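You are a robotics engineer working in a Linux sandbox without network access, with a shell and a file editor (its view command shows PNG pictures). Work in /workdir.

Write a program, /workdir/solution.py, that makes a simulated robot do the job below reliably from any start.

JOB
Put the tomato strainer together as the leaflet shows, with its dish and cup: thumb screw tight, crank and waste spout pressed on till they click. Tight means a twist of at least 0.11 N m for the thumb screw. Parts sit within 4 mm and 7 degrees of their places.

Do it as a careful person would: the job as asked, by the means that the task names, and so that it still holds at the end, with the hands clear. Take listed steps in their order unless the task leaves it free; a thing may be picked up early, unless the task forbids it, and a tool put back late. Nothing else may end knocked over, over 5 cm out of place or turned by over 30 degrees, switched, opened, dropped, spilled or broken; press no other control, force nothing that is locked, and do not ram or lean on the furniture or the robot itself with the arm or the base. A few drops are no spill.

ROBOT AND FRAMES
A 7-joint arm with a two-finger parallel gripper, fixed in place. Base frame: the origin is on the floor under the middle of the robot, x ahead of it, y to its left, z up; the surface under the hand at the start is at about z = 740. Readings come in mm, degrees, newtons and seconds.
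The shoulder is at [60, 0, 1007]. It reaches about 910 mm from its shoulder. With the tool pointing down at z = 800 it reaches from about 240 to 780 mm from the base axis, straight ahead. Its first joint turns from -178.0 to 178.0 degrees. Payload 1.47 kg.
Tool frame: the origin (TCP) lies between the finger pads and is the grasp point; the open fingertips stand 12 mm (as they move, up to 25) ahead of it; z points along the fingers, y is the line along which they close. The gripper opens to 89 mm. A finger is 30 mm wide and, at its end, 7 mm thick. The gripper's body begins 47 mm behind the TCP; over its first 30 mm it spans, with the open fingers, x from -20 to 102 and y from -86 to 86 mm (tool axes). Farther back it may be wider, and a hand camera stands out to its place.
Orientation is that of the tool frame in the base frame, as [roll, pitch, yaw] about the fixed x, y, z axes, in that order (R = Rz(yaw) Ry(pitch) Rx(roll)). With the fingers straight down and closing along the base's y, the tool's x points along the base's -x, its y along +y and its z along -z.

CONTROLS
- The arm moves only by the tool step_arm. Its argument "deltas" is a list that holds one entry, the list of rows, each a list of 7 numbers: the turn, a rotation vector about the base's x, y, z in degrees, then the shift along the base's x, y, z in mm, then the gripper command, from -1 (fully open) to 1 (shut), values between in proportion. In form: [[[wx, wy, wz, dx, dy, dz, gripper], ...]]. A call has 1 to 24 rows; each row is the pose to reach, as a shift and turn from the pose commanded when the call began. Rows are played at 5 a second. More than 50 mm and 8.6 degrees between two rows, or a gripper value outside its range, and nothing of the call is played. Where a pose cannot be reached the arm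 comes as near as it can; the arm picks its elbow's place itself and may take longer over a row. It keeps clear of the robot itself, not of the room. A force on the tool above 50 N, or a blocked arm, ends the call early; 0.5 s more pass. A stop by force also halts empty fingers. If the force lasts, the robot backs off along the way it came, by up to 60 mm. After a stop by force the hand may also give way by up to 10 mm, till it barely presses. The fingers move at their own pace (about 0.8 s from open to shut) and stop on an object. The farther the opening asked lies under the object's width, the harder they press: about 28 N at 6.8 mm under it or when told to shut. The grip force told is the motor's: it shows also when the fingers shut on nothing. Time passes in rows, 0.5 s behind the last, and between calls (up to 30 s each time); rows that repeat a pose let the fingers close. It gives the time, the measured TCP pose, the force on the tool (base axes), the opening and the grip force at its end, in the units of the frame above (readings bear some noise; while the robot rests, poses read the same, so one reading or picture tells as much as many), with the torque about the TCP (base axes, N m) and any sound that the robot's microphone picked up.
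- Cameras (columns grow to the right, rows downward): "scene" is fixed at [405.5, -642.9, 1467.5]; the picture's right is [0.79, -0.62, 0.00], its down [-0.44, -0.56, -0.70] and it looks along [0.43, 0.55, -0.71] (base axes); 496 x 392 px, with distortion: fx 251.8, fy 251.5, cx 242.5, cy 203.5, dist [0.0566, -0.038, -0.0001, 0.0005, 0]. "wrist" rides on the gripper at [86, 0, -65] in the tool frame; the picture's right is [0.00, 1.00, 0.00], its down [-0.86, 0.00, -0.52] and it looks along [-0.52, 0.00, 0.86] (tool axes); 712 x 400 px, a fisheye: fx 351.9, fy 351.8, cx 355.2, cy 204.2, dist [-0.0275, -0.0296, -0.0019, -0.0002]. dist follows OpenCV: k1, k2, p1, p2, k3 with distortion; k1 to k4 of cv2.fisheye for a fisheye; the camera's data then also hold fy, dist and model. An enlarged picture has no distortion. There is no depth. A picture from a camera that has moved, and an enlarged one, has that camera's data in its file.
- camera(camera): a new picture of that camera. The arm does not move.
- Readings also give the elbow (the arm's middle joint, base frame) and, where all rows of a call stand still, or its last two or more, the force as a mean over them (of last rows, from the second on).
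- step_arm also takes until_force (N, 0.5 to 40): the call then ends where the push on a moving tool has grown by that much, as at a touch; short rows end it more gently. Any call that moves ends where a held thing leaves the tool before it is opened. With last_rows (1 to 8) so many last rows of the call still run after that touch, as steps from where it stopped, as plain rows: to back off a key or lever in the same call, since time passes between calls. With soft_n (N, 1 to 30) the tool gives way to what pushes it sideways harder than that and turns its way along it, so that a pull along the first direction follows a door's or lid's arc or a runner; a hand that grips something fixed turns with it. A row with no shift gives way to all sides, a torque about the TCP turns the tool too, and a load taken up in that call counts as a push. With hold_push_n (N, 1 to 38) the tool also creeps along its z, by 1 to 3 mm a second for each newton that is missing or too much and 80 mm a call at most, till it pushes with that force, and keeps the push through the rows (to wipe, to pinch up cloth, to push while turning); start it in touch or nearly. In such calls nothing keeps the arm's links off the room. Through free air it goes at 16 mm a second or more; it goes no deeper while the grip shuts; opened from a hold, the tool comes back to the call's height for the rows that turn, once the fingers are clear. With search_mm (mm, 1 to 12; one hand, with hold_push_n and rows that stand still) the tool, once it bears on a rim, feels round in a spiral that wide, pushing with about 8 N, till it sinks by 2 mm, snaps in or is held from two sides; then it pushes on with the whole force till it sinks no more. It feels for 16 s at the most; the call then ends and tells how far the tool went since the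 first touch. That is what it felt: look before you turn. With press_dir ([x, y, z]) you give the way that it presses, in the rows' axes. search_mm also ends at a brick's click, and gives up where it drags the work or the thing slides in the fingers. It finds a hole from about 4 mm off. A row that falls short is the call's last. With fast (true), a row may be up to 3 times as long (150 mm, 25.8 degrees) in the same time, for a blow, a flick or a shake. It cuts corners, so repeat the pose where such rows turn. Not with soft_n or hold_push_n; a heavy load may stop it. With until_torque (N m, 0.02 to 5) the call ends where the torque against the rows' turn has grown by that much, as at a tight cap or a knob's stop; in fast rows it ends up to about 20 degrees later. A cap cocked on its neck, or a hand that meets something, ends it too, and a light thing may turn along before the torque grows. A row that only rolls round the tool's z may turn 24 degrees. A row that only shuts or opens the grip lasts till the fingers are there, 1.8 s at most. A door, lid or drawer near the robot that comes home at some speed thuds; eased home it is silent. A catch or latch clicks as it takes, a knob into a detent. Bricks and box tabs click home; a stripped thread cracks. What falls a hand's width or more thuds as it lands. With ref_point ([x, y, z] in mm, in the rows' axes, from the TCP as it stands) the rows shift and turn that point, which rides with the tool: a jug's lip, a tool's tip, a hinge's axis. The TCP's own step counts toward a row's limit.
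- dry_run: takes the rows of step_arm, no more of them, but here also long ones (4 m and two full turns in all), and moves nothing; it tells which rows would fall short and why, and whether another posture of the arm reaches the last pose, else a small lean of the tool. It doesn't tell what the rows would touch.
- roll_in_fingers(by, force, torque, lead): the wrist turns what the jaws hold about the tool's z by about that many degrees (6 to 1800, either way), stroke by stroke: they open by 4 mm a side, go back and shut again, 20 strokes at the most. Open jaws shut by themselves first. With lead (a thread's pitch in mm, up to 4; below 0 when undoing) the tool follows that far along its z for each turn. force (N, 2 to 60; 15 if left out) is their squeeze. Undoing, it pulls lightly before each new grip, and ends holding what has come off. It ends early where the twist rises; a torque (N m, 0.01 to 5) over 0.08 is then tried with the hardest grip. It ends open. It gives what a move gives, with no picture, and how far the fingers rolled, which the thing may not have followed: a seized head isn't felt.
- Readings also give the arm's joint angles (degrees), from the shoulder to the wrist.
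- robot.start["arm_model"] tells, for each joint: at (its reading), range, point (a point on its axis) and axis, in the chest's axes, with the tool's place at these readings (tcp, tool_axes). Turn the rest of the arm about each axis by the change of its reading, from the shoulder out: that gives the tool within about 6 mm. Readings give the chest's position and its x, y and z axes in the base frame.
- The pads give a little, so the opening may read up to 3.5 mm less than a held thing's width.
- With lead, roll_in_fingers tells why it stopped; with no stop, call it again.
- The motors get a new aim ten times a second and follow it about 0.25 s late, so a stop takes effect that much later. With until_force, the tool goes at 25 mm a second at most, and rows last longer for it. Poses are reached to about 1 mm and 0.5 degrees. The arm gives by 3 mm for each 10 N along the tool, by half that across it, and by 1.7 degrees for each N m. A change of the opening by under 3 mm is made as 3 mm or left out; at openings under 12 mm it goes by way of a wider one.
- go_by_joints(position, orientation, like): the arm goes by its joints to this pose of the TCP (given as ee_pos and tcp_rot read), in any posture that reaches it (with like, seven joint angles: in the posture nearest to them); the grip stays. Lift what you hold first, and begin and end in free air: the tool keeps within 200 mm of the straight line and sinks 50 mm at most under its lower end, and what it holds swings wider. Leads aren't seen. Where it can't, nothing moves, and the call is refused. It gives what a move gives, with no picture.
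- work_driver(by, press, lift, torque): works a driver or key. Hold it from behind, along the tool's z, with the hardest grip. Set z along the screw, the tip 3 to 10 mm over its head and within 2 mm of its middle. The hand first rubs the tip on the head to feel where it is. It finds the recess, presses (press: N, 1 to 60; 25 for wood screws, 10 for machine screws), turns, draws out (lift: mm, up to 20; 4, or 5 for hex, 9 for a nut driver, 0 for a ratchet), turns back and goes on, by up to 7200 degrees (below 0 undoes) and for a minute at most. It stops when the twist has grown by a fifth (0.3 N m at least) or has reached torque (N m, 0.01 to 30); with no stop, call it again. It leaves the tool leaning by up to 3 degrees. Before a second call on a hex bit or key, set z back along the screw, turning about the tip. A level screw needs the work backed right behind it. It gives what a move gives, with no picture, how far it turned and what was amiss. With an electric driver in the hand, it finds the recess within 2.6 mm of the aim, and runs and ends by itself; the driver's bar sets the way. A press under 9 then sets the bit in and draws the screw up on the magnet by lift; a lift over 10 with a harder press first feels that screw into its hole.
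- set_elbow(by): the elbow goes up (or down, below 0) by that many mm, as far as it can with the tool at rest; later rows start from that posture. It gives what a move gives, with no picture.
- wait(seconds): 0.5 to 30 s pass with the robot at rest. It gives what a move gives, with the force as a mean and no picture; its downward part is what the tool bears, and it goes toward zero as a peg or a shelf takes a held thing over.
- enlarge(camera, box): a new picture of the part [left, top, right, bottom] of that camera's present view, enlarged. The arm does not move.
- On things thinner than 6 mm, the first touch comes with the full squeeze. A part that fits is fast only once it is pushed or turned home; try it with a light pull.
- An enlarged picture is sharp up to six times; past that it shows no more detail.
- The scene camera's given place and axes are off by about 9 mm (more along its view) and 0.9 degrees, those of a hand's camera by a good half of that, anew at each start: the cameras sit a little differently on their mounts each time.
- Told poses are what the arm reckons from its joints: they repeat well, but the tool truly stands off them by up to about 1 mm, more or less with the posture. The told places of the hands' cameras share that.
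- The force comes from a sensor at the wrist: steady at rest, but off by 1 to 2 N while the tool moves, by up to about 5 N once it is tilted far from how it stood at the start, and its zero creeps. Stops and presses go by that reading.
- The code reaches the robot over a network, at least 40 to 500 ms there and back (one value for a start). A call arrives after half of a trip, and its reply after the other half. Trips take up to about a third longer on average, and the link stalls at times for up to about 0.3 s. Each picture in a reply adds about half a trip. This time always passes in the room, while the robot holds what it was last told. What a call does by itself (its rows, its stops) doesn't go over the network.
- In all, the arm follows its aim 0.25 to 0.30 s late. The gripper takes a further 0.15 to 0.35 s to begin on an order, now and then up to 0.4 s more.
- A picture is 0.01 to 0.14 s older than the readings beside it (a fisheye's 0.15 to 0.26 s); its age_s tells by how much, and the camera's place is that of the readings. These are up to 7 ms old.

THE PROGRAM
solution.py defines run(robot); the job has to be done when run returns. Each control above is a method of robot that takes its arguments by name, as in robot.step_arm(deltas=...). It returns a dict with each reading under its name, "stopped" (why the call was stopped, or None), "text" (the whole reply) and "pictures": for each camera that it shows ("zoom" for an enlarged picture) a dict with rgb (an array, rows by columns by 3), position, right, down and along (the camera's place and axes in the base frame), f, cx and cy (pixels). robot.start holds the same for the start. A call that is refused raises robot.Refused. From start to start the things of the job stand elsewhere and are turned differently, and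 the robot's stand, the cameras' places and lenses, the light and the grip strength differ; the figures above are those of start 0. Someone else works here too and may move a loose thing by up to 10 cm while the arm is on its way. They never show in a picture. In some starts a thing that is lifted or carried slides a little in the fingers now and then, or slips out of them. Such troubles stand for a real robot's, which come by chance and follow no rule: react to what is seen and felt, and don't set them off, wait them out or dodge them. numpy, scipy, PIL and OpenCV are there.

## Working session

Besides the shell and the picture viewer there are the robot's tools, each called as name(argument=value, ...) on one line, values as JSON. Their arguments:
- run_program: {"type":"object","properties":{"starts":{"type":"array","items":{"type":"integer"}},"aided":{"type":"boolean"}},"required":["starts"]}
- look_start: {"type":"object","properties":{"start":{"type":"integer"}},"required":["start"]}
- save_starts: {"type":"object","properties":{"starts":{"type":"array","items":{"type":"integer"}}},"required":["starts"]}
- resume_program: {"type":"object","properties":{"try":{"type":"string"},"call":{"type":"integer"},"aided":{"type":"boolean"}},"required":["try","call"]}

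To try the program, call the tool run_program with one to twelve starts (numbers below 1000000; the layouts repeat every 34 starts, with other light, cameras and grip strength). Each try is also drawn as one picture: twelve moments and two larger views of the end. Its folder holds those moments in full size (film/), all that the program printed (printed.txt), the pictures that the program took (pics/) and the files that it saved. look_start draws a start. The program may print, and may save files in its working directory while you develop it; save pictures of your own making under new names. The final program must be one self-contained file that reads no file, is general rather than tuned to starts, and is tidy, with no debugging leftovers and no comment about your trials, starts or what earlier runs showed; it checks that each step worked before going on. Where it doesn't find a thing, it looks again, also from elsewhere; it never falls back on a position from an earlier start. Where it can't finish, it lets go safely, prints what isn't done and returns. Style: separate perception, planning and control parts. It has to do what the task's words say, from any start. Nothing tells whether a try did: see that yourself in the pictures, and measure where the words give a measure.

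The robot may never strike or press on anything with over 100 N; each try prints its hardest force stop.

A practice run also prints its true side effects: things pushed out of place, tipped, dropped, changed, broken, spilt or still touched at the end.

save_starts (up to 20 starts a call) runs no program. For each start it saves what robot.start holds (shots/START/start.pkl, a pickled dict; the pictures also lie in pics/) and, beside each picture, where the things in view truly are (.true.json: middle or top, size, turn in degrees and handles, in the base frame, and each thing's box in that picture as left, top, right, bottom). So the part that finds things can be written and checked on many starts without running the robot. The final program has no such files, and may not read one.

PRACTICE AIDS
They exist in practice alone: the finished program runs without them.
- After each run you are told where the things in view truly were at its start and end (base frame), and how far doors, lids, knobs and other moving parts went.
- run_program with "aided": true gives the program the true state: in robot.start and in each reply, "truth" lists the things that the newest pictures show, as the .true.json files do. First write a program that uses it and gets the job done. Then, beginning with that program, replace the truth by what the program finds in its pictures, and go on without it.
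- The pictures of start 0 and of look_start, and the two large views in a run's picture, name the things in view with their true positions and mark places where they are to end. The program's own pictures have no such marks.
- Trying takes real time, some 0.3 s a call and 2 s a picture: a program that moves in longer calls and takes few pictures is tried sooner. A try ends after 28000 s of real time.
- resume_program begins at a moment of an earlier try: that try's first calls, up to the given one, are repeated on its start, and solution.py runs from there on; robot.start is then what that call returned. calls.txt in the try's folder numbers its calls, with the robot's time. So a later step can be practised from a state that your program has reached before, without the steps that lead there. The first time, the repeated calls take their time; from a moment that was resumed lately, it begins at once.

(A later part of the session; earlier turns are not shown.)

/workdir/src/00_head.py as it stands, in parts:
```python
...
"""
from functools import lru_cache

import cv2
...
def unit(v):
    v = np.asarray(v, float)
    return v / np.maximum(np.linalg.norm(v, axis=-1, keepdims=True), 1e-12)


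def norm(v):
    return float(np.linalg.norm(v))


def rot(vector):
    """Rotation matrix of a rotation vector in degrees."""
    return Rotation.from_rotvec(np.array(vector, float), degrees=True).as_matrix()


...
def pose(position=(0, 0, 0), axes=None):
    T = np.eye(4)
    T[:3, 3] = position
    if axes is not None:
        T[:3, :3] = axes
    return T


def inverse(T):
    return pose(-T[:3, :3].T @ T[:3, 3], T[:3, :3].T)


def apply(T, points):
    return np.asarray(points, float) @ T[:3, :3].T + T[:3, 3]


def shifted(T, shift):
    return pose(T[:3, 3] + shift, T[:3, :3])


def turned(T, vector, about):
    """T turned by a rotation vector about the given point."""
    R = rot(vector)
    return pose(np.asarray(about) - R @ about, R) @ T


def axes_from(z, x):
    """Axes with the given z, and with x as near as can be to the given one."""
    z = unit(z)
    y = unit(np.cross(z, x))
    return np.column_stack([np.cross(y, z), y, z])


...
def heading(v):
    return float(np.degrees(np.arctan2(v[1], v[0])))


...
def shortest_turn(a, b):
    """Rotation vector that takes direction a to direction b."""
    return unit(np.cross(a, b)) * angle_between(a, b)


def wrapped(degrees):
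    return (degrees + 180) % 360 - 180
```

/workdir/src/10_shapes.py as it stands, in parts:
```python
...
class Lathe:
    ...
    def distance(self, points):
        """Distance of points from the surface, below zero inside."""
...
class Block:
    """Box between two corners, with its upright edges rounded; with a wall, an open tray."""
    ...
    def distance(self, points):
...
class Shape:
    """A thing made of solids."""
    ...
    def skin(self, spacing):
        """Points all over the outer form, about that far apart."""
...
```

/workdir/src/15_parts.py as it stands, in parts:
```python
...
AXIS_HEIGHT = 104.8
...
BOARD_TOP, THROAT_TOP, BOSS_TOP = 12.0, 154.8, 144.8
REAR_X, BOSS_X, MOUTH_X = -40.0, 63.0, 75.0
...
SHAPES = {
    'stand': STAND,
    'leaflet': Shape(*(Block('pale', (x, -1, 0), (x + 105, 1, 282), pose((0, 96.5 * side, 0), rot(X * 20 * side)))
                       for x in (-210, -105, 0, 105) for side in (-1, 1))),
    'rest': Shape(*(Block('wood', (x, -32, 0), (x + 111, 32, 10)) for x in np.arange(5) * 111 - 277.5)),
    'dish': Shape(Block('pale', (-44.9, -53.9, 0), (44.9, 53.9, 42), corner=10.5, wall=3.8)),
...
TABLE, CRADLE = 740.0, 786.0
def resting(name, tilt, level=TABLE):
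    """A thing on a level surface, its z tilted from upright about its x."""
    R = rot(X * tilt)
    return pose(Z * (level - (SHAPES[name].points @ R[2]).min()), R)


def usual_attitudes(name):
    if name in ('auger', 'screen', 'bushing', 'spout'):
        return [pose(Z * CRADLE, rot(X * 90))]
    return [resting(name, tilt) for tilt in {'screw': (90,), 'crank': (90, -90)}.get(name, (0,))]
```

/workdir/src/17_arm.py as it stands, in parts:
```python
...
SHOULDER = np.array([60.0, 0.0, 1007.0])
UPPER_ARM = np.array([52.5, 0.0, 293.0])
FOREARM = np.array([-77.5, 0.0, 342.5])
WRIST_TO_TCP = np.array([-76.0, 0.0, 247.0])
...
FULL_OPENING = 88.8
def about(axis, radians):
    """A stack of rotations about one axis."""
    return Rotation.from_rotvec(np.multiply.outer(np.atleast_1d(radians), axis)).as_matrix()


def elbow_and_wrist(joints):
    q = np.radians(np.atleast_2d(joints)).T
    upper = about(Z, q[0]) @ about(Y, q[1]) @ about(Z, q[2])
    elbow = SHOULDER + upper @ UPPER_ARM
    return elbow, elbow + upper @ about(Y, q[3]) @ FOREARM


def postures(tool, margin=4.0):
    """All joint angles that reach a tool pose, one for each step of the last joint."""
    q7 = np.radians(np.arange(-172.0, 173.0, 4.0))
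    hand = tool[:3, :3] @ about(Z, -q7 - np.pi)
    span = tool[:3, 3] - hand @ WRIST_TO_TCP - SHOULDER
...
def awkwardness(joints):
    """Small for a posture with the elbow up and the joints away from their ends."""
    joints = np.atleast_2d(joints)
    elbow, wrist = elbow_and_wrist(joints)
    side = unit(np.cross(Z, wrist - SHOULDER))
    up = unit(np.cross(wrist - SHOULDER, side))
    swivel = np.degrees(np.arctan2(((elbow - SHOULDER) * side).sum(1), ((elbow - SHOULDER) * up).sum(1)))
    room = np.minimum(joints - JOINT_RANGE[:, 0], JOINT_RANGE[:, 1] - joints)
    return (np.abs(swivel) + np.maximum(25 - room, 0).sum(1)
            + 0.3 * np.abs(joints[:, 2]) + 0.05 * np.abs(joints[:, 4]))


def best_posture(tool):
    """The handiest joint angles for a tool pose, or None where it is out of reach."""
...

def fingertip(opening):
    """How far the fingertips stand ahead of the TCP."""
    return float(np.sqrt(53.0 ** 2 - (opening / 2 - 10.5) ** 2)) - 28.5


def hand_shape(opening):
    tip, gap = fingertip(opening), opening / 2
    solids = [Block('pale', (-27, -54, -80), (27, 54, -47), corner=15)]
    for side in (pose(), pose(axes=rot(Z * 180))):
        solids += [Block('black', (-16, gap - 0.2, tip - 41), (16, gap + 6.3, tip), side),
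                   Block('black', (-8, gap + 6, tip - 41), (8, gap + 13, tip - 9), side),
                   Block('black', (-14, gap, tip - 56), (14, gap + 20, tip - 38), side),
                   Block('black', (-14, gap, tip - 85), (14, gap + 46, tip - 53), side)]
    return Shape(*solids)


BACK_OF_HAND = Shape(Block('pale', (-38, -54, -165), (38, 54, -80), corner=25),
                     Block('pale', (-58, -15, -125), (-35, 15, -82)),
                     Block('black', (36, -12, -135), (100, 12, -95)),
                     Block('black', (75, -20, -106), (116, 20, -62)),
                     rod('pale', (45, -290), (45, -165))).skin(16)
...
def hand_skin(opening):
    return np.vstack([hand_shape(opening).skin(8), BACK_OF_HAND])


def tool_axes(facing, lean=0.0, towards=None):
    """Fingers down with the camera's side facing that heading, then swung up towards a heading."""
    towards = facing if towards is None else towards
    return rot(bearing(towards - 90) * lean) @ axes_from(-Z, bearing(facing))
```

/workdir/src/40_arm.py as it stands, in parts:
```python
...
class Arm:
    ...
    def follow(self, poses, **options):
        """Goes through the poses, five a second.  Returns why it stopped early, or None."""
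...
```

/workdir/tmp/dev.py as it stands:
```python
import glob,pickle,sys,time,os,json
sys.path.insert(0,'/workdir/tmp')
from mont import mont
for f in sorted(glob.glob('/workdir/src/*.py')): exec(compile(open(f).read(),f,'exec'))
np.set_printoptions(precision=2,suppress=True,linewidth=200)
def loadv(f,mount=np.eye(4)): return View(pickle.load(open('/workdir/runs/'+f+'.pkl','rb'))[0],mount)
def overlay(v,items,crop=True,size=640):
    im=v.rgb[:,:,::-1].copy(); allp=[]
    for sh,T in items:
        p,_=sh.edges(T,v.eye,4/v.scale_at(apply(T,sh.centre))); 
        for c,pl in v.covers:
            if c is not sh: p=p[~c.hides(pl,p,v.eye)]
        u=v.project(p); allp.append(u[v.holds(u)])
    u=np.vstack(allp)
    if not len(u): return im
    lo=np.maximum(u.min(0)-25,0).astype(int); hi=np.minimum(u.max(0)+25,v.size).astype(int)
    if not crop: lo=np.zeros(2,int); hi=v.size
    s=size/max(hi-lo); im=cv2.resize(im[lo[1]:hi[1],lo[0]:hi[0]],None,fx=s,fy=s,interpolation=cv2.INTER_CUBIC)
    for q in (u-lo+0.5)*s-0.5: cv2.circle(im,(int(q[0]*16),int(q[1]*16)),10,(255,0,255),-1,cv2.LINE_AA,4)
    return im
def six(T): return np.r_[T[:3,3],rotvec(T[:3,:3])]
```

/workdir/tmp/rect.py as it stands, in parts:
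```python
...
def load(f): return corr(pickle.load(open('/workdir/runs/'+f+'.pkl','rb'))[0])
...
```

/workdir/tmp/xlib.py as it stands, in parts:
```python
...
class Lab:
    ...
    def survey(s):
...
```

```bash
cd /workdir
cp -r src src_old1
python3 - <<'EOF'
import re
p='/workdir/src/15_parts.py'; s=open(p).read()
s=s[:s.index('def usual_attitudes')]+'''# How things may lie on a level surface (tilts from upright); the first way is the handiest.
TILTS = {'dish': (0, 180), 'cup': (0, 86.7, 180), 'auger': (90, 95.8), 'screen': (98.6, 90, 0),
         'screw': (90, 180, 67.4), 'bushing': (90, 180, 0), 'crank': (90, -90), 'spout': (90, 0, 180),
         'hopper': (0, 59.5, 180), 'plunger': (0, 92.3, 180)}
CRADLED = ('auger', 'screen', 'bushing', 'spout')


def attitudes(name):
    """All ways that a thing may lie, the one in which it is laid out first."""
    cradled = [pose(Z * CRADLE, rot(X * 90))] if name in CRADLED else []
    return cradled + [resting(name, tilt) for tilt in TILTS.get(name, (0,))]


'''
open(p,'w').write(s)

p='/workdir/src/17_arm.py'; s=open(p).read()
s=s.replace('''def elbow_and_wrist(joints):
    q = np.radians(np.atleast_2d(joints)).T
    upper = about(Z, q[0]) @ about(Y, q[1]) @ about(Z, q[2])
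    elbow = SHOULDER + upper @ UPPER_ARM
    return elbow, elbow + upper @ about(Y, q[3]) @ FOREARM
''','''def elbow_and_wrist(joints):
    q = np.radians(np.atleast_2d(joints)).T
    upper = about(Z, q[0]) @ about(Y, q[1]) @ about(Z, q[2])
    elbow = SHOULDER + upper @ UPPER_ARM
    return elbow, elbow + upper @ about(Y, q[3]) @ FOREARM


def tool_pose(joints):
    hand = np.linalg.multi_dot([rot(axis * angle) for axis, angle in zip((Z, Y, Z, Y, Z, Y), joints)])
    return pose(elbow_and_wrist(joints)[1][0] + hand @ WRIST_TO_TCP, hand @ rot(Z * (joints[6] + 180)))
''')
s=s.replace('''    return (np.abs(swivel) + np.maximum(25 - room, 0).sum(1)
''','''    return (np.abs(swivel) + np.maximum(25 - room, 0).sum(1) + np.maximum(60 - joints[:, 3], 0)
''')
s=s.replace('''    return np.vstack([hand_shape(opening).skin(8), BACK_OF_HAND])''','''    hand = hand_shape(opening)
    return np.vstack([hand.points, hand.skin(8), BACK_OF_HAND])''')
s=s.replace("Block('black', (-16, gap - 0.2, tip - 41), (16, gap + 6.3, tip), side)","Block('black', (-15.6, gap - 0.2, tip - 41), (15.6, gap + 6.3, tip), side)")
open(p,'w').write(s)
EOF
cat > src/18_steps.py <<'EOF'
# =============================================================================
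# Models: how the parts are held, and where they go
# =============================================================================

class Grip:
    """The tool's pose in a part's frame, with the fingers closed on a point of it.

    The fingers close along one direction and reach past the point along another (approach);
    pitch swings the hand about the first.  squeeze is the opening asked for when holding.
    """
    HALF_PAD = 15.0

    def __init__(self, point, closing, approach, width, reach, pitch, cost, squeeze=0.0):
        self.approach, self.width, self.squeeze = approach, width, squeeze
        self.opening = min(width + 20, FULL_OPENING)
        self.cost = cost + 0.25 * abs(pitch)
        z = rot(closing * pitch) @ approach
        x = np.cross(closing, z)
        aside = max(self.HALF_PAD - 0.7 * reach, 0) * min(abs(pitch) / 30, 1)
        depth = (reach - (self.HALF_PAD - aside) * abs(x @ approach)) / (z @ approach)
        self.tool = pose(point + z * (depth - fingertip(width)) - x * aside * np.sign(x @ approach), axes_from(z, x))


def grips(point, closing, approach, width, reach, pitches, costs=(0, 0), **more):
    """Grips for some pitches, with the camera on the one side and on the other."""
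    return [Grip(np.array(point, float), side * closing, approach, width, reach, side * pitch, cost, **more)
            for pitch in pitches for side, cost in zip((1, -1), costs)]


def across(station, width, reach, pitches, costs=(0, 0), **more):
    """Grips across a round part.  A pitch swings the hand to its +z; the first cost is for the camera there."""
    return grips((0, 0, station), -Y, -X, width, reach, [-pitch for pitch in pitches][::-1], costs, **more)


def from_end(station, end, width, reach, pitches, cost=0, **more):
    """Grips across a round part from its +z or -z end."""
    return grips((0, 0, station), Y, -end * Z, width, reach, pitches, (cost, cost), **more)


GRIPS = {
    'dish': grips((0, 52, 32), Y, -Z, 3.8, 14, (0, 20, -20)) + grips((43, 0, 32), X, -Z, 3.8, 14, (0, 20, -20), (5, 5)),
    'cup': from_end(47, 1, 55, 18, (0, 20, 40, 55)) + across(30, 53, 14, (0, 30, -30), (40, 40)),
    'auger': across(170, 30, 12, (0, 20, 35), (0, 60)) + across(95, 37, 12, (0, 30, -30), (70, 70)),
    'screen': across(62, 38, 10, (0, 20, 35), (0, 60)) + across(80, 34, 10, (45, 60, -30), (50, 70)),
    'screw': across(31, 24.5, 10, (45, 30, 15, 0, -20, -45)) + grips((0, 0, 19), Z, -X, 38, 10, (0, 30, -30, 45, -45)),
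    'bushing': (across(27.5, 31, 4.5, (0,), (0, 60), squeeze=28.5)
                + across(15, 31, 9, (45, 30, 0, -30, -45, -60), (30, 30), squeeze=28.5)
                + from_end(15, -1, 31, 4.5, (0, 45), 40, squeeze=28.5)),
    'crank': [grip for side in (1, -1)
              for grip in grips((35, 0, 21.5), side * Z, side * -Y, 6, 8, (0, 25, -25, 40, -40), (0, 25))],
    'spout': across(27, 36, 8, (0,), (0, 30)) + across(30, 36, 12, (25, 45, 60, -25, -45, -60), (10, 30)),
    'hopper': grips((56, 0, 80), X, -Z, 5, 10, (0, 20, -20, 35, -35, 50, -50)) + from_end(8, -1, 36, 6, (0, 30, 50), 40),
    'plunger': from_end(120, 1, 31.5, 12, (0, 20, 35, 50)) + across(120, 31.5, 11, (30, 0, -30), (20, 20)),
}


class Seat:
    """A part's place in the stand's frame, and the way there.

    out: the direction from which it comes; legs: (distance from its place, mm a row), the first
    being where it is still free; push: the force (N) at which it is taken to have met something.
    """

    def __init__(self, home, out, legs, push, snaps=False):
        self.home, self.out, self.legs, self.push, self.snaps = home, out, legs, push, snaps
        self.lead = legs[0][0]


def on_axis(x, direction):
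    return pose((x, 0, AXIS_HEIGHT), axes_from(direction, -Z))


# In the leaflet's order.
SEATS = {
    'dish': Seat(pose((124, 0, 14)), Z, ((45, 0), (10, 4), (-3, 1.5)), 4),
    'cup': Seat(pose((212, 0, 14)), Z, ((50, 0), (12, 4), (-3, 1.5)), 4),
    'auger': Seat(on_axis(-72, X), X, ((160, 0), (90, 5), (70, 2), (8, 5), (-4, 1.2)), 12),
    'screen': Seat(on_axis(50, X), X, ((118, 0), (32, 5), (15, 1.2), (-5, 1.2)), 12),
    'screw': Seat(pose((BOSS_X, 0, BOSS_TOP - 10)), Z, ((45, 0), (15, 4), (-3, 0.8)), 3),
    'bushing': Seat(on_axis(-31, -X), -X, ((48, 0), (32, 1.5), (12, 3), (-3, 1)), 9),
    'crank': Seat(on_axis(-53, -X), -X, ((27, 0), (13, 1.5), (5, 2), (-4, 1)), 9, snaps=True),
    'spout': Seat(on_axis(148, X), X, ((22, 0), (-4, 1.2)), 12, snaps=True),
    'hopper': Seat(pose((0, 0, THROAT_TOP - 15)), Z, ((45, 0), (20, 4), (-3, 1.2)), 6),
    'plunger': Seat(pose((0, 0, THROAT_TOP - 16)), Z, ((115, 0), (34, 5), (20, 1.5), (7, 3), (-3, 1.2)), 5),
}
SCREW_TRAVEL, SCREW_PITCH, SCREW_TWIST = 6.0, 1.0, 0.2


EOF
cat > src/30_paths.py <<'EOF'
# =============================================================================
# Planning: paths
# =============================================================================

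def lean_and_facing(T):
    """A tool pose's swing away from straight down, and its facing, counted so that the last joint can follow."""
    lean = shortest_turn(-Z, T[:3, 2])
    outward = heading(T[:3, 3] - WRIST_TO_TCP[2] * T[:3, 2] - SHOULDER)
    return lean, outward + wrapped(heading(rot(-lean) @ T[:3, 0]) - outward)


def path_through(poses, stride, turn=7.5):
    """Poses along straight lines through the given ones, at most a stride and a turn apart."""
    path = []
    for a, b in zip(poses, poses[1:]):
        (lean_a, facing_a), (lean_b, facing_b) = lean_and_facing(a), lean_and_facing(b)
        if abs(wrapped(facing_b - facing_a)) < 20:
            facing_b = facing_a + wrapped(facing_b - facing_a)
        sweep = np.hypot(norm(lean_b - lean_a), facing_b - facing_a) * 1.1
        count = int(max(norm(b[:3, 3] - a[:3, 3]) / stride, sweep / turn)) + 1
        for t in np.arange(1, count + 1) / count:
            path.append(pose(a[:3, 3] + t * (b[:3, 3] - a[:3, 3]),
                             rot(lean_a + t * (lean_b - lean_a)) @ tool_axes(facing_a + t * (facing_b - facing_a))))
    return path


def swing_between(start, end):
    """Joint angles along the way that the arm takes when it goes by its joints."""
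    return np.linspace(start, end, int(np.abs((end - start) * (3, 3, 2, 2, 1, 1, 0.7)).max() / 7) + 3)


EOF
cat > src/32_room.py <<'EOF'
# =============================================================================
# Planning: keeping clear of things
# =============================================================================

OBSTACLES = {**SHAPES,
             'rest': Shape(Block('wood', (-277.5, -32, 0), (277.5, 32, 10)),
                           Block('wood', (-277.5, -26, 0), (277.5, 26, 45))),
             'block': Shape(SHAPES['block'].solids[0]),
             'leaflet': Shape(*(Block('pale', (-210, -30 * (side < 0), 0), (210, 30 * (side > 0), 282),
                                      pose((0, -96.5 * side, 0), rot(X * -20 * side))) for side in (-1, 1)))}


@lru_cache(None)
def part_skin(name):
    return SHAPES[name].skin(9)


class Room:
    """Where things are, and what the hand holds: (name, pose in the tool frame) or None."""
    FAR, MARGIN, FOREARM_RADIUS = 40.0, 25.0, 65.0
    # Ways over things: how far up, and how far in towards the robot.
    DETOURS = ((0, 0), (35, 0), (35, 50), (70, 0), (70, 70), (120, 0), (120, 80), (180, 50), (180, 140), (260, 140))

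    def __init__(self):
        self.places = {}
        self.load = None

    def centre(self, name):
        return apply(self.places[name], SHAPES[name].centre)

    def is_over(self, name, point, margin=0.0):
        """Whether the point lies over a thing's outline."""
        if name not in self.places:
            return False
        local, points = apply(inverse(self.places[name]), point)[:2], SHAPES[name].points[:, :2]
        return bool(np.all((local > points.min(0) - margin) & (local < points.max(0) + margin)))

    def gap(self, points, ignore=(), nearest=FAR):
        """How near the points come to the table or a thing."""
        if 'table' not in ignore:
            nearest = min(nearest, points[:, 2].min() - TABLE)
        for name, T in self.places.items():
            shape = OBSTACLES[name]
            if name in ignore:
                continue
            local = apply(inverse(T), points)
            near = np.all((local > shape.points.min(0) - nearest) & (local < shape.points.max(0) + nearest), axis=1)
            if near.any():
                nearest = min(nearest, shape.distance(T, points[near]).min())
        return nearest

    def clearance(self, tool, opening, joints=None, ignore=(), loaded=True):
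        """How near the arm, the hand and its load come to anything; minus infinity out of reach."""
        joints = best_posture(tool) if joints is None else joints
        if joints is None:
            return -np.inf
        points = hand_skin(round(opening))
        if self.load and loaded:
            points = np.vstack([points, apply(self.load[1], part_skin(self.load[0]))])
        elbow, wrist = elbow_and_wrist(joints)
        forearm = self.gap(np.linspace(elbow[0], wrist[0], 8), ignore, self.FAR + self.FOREARM_RADIUS)
        return min(self.gap(apply(tool, points), ignore), forearm - self.FOREARM_RADIUS)

    def line_is_clear(self, start, end, opening, least):
        return all(self.clearance(T, opening) >= least for T in path_through([start, end], 20, 10))

    def swing_is_clear(self, start, end, opening):
        """Whether the way by the joints is clear, and as direct as the robot wants it."""
        swing = swing_between(start, end)
        tools = [tool_pose(joints) for joints in swing]
        points = np.array([T[:3, 3] for T in tools])
        aside = np.linalg.norm(points[:, None] - np.linspace(points[0], points[-1], 20), axis=2).min(1).max()
        return (aside < 180 and points[:, 2].min() > min(points[[0, -1], 2]) - 40
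                and all(self.clearance(T, opening, joints) >= self.MARGIN for T, joints in zip(tools, swing)))

    def route(self, start, joints, goal, opening, by_joints=True):
        """A clear way as a list of legs (pose, joint angles or None for a straight line), or None."""
        if best_posture(goal) is None:
            return None
        leaving = min(self.clearance(start, opening, joints) - 1, self.MARGIN)
        arriving = min(self.clearance(goal, opening) - 1, self.MARGIN)
        if is_near(start, goal, 130, 30) and self.line_is_clear(start, goal, opening, max(min(leaving, arriving), 4)):
            return [(goal, None)]
        for swinging in (True, False) if by_joints else (False,):
            for lift, pull in self.DETOURS:
                level = max(start[2, 3], goal[2, 3]) + lift if lift else -np.inf
                rise, over = (shifted(T, Z * max(level - T[2, 3], 0) - pull * unit(T[:3, 3] * (1, 1, 0)))
                              for T in (start, goal))
                first, last = nearest_posture(rise, joints) if lift else joints, best_posture(over)
                if first is None or last is None:
                    continue
                if not (self.swing_is_clear(first, last, opening) if swinging
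                        else self.line_is_clear(rise, over, opening, self.MARGIN - 5)):
                    continue
                middle = (over, last if swinging else None)
                if not lift:
                    return [middle]
                if self.line_is_clear(start, rise, opening, leaving) and self.line_is_clear(over, goal, opening, arriving):
                    return [(rise, None), middle, (goal, None)]
        return None


EOF
cat > src/35_plan.py <<'EOF'
# =============================================================================
# Planning: where to look from, how to take a part and how to put it down
# =============================================================================

HOVER = 60.0


def cheapest(candidates, surcharge):
    """The best (cost, item) among (cost, item) pairs, given a surcharge that is slow to reckon."""
    best = np.inf, None
    for cost, item in sorted(candidates, key=itemgetter(0)):
        if cost >= best[0]:
            break
        best = min(best, (cost + surcharge(item), item), key=itemgetter(0))
    return best


def spun(T, direction, count):
    """T turned about its own z in equal steps, from where that direction of it points most nearly down."""
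    down = -T[2, :3]
    first = heading(down) - heading(direction) if count > 2 and min(norm(down[:2]), norm(direction[:2])) > 0.2 else 0
    return [T @ pose(axes=rot(Z * (first + step * 360 / count))) for step in range(count)]


def bother(tool, near=None):
    """A first guess at how unhandy a tool pose is; with near, also how far it is from that pose."""
    lean, facing = lean_and_facing(tool)
    cost = 0.15 * norm(lean) + 0.06 * abs(wrapped(facing - heading(tool[:3, 3]))) + (np.inf if norm(lean) > 95 else 0)
    if near is not None:
        cost += 0.6 * turn_between(tool, near) + 0.2 * norm((tool - near)[:2, 3])
    return cost


class Planner:
    """Chooses tool poses that the arm reaches at ease and that keep the hand clear."""
    REGRIP = 150.0

    def __init__(self, room):
        self.room = room

    def trouble(self, tools, opening, ignore=(), least=1.0):
        """What it costs to be at all these tool poses; infinite if one is out of reach or not clear."""
        strain, gap = 0.0, np.inf
        for tool in tools:
            joints = best_posture(tool)
            if joints is None or joints[3] < 38:
                return np.inf
            strain = max(strain, awkwardness(joints)[0])
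            gap = min(gap, self.room.clearance(tool, opening, joints, ('table', *ignore), loaded=False))
            if gap < least or apply(tool, hand_skin(round(opening)))[:, 2].min() < TABLE + 0.8:
                return np.inf
        return 0.6 * strain + 2 * max(7 - gap, 0)

    def vantage(self, mount, target, distance, facing=None, lean=31.0):
        """A tool pose whose camera looks at the target from about that far, facing and lean; or None."""
        facing = heading(target) if facing is None else facing
        candidates = []
        for turn, tip, more in product((0, 25, -25, 50, -50, 90, -90, 135, -135), range(0, 76, 15), (0, 50, 110)):
            for towards in (facing + turn, heading(target)):
                R = tool_axes(facing + turn, tip if towards != facing + turn else tip + lean % 15, towards)
                ray = R @ mount[:3, :3] @ rot(X * 8)[:, 2]
                tool = pose(target - (distance + more) * ray - R @ mount[:3, 3], R)
                candidates.append((0.5 * turn_between(tool, pose(axes=tool_axes(facing, lean))) + 0.25 * more, tool))
        return cheapest(candidates, lambda tool: 0.3 * self.trouble([tool], FULL_OPENING, least=Room.MARGIN + 5))[1]

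    def seating(self, name, held, home, opening, near=None):
        """The cost and the tool pose that put a part, held so, at its home."""
        seat, grip = SEATS[name], inverse(held)
        out = self.room.places['stand'][:3, :3] @ seat.out
        tools = [T @ grip for T in spun(home, grip[:3, 2], 2 if name == 'dish' else 24)]
        shifts = (0 * Z, Z * HOVER, out * seat.lead / 2, out * seat.lead + above(out))
        return cheapest([(bother(tool, near), tool) for tool in tools],
                        lambda tool: self.trouble([shifted(tool, shift) for shift in shifts], opening, (name,)))

    def grasp(self, name, place, home, near=None, regrip=True):
        """The cost and the (grip, tool pose) to take a part for its home, or else to lay it out anew."""
        ignore = ('rest',) if self.room.is_over('rest', apply(place, SHAPES[name].centre), 5) else ()
        onward = {}

        def surcharge(item):
            grip, tool = item
            cost = self.trouble([shifted(tool, Z * lift) for lift in (0, HOVER, 15, 35)], grip.opening, ignore)
            if cost < np.inf and grip not in onward:
                onward[grip] = self.seating(name, inverse(grip.tool), home, grip.opening - 6)[0]
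                if onward[grip] == np.inf and regrip:
                    onward[grip] = self.REGRIP + self.laying(name, inverse(grip.tool), place, home, grip.opening)[0]
            return cost + onward.get(grip, 0)

        candidates = [(grip, T @ grip.tool) for grip in GRIPS[name]
                      for T in spun(place, grip.approach, {'dish': 2, 'crank': 1}.get(name, 24))]
        with self.room.supposing(name, place):
            return cheapest([(grip.cost + bother(tool, near) + 90 * abs(tool[2, 1]), (grip, tool))
                             for grip, tool in candidates if tool[2, 2] < -0.3 and abs(tool[2, 1]) < 0.6], surcharge)

    def free_spots(self, name, near):
        """Points of the table with room for a part and the hand, the handiest first."""
        front = min(self.room.centre(other)[0] for other in self.room.places if other != name)
        spots = []
        for x, y in product(np.arange(front + 30, 760, 30), range(-480, 640, 30)):
            spot, wanted = np.array([x, y, TABLE + 8]), SHAPES[name].radius + 60
            room = self.room.gap(spot[None], ('table', name), wanted)
            if room > SHAPES[name].radius + 15 and 380 < norm(spot[:2]) < 720:
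                spots.append((0.05 * abs(norm(spot[:2]) - 540) + 0.03 * norm(spot - near) + wanted - room, spot))
        return sorted(spots, key=itemgetter(0))

    def laying(self, name, held, place, home, opening):
        """The cost and the tool pose that lay a part, held so, on the table where it is handier than at its place."""
        grip, shape = inverse(held), SHAPES[name]
        spots = self.free_spots(name, place[:3, 3])
        candidates = []
        for (cost, spot), (rank, tilt), yaw in product(spots[:9:4], enumerate(TILTS[name]), range(0, 360, 30)):
            T = turned(resting(name, tilt), Z * yaw, (0, 0, 0))
            T = shifted(T, (spot - apply(T, shape.centre)) * (1, 1, 0))
            T = spun(T, grip[:3, 2], 4 if shape.round and abs(T[2, 2]) < 0.9 else 1)[0]
            if rank == 0 or (abs(T[2, 2]) < 0.6 and abs(place[2, 2]) > 0.6):
                candidates.append((cost + 40 * rank + bother(T @ grip) + 90 * abs((T @ grip)[2, 1]), (rank, T)))

        def surcharge(item):
            rank, T = item
            cost = self.trouble([shifted(T @ grip, Z * lift) for lift in (0, HOVER)], opening, (name,))
            if cost < np.inf:
                cost += min(self.grasp(name, T, home, regrip=False)[0], self.REGRIP * (2 if rank else 3))
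            return cost

        cost, item = cheapest([(cost * 3, item) for cost, item in candidates], surcharge)
        return cost, None if item is None else item[1] @ grip


def above(out):
    """From where a part is lined up with its seat to where it arrives: a level way in is begun from above."""
    return Z * 45 * (1 - abs(out[2]))


EOF
python3 - <<'EOF'
p='/workdir/src/00_head.py'; s=open(p).read()
s=s.replace('from functools import lru_cache\n','from contextlib import contextmanager\nfrom functools import lru_cache\nfrom itertools import product\nfrom operator import itemgetter\n')
s=s.replace('''def wrapped(degrees):''','''def turn_between(A, B):
    """The angle between two poses' axes."""
    return float(np.degrees(np.arccos(np.clip((np.trace(A[:3, :3].T @ B[:3, :3]) - 1) / 2, -1, 1))))


def is_near(A, B, distance, angle):
    return norm((A - B)[:3, 3]) <= distance and turn_between(A, B) <= angle


def wrapped(degrees):''')
open(p,'w').write(s)
p='/workdir/src/17_arm.py'; s=open(p).read()
s=s.replace('''def fingertip(opening):''','''def nearest_posture(tool, joints):
    found = postures(tool, margin=0)
    return found[np.linalg.norm(found - joints, axis=1).argmin()] if len(found) else None


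def fingertip(opening):''')
open(p,'w').write(s)
p='/workdir/src/32_room.py'; s=open(p).read()
s=s.replace('''    def centre(self, name):''','''    @contextmanager
    def supposing(self, name, place):
        """The room as it would be with a thing at that place."""
        places, self.places = self.places, {**self.places, name: place}
        try:
            yield
        finally:
            self.places = places

    def centre(self, name):''')
open(p,'w').write(s)
EOF
cat tmp/f1.py; python3 - <<'EOF'
import pickle,numpy as np
d=pickle.load(open('/workdir/runs/009_start0/survey.pkl','rb')); print(type(d),len(d)); print([type(x) for x in d][:3])
EOF
```

```text
from dev import *
MOUNT0=pose((86.3,0,-64.6),axes_from((-.5166,0,.8562),Y))
NM={'pulp dish':'dish','skins cup':'cup','strainer auger':'auger','strainer screen':'screen','shaft bushing':'bushing','strainer hopper':'hopper','strainer plunger':'plunger','thumb screw':'screw','strainer crank':'crank','waste spout':'spout'}
ims=[]
for s in map(int,sys.argv[1:]):
    d=pickle.load(open(f'/workdir/runs/009_start{s}/survey.pkl','rb'))
    tone=table_tone([p for p,_,_ in d[:3]]); hand=hand_shape(88.8)
    views=[View(p,t,MOUNT0) for p,t,_ in d]
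    for v in views: v.colours=colour_map(v,tone,hand)
    truth={NM[t['name']]:t for _,_,tr in d for t in tr if t['name'] in NM}
    known={}; line=f'{s}: '; t0=time.time()
    for n in ('stand','leaflet','rest','block','hopper','dish','cup','auger','screen','plunger','spout','crank','bushing','screw'):
        t1=time.time()
        sc,T=Search(n,views,known).best(usual_attitudes(n))
        if n=='stand':
            T,m=fit_stand_and_mount(T,MOUNT0,views,reaches=(12,8,5,3,2,2)); print('   ',six(T),six(inverse(MOUNT0)@m))
        if T is not None: known[n]=T
        e=norm(apply(T,SHAPES[n].centre)-truth[n]['centre']) if n in truth and T is not None else -1
        line+=f'{n[:5]} {sc:.2f}'+(f'/{e:.0f}' if e>=0 else '')+' '
    print(line,f'{time.time()-t0:.0f}s')
    for v in views[1:3]: ims.append(overlay(v,[(SHAPES[n],T) for n,T in known.items()],crop=False,size=800))
mont(ims[:6],'/workdir/tmp/m.png',2,800)
<class 'list'> 4
[<class 'tuple'>, <class 'tuple'>, <class 'tuple'>]
```

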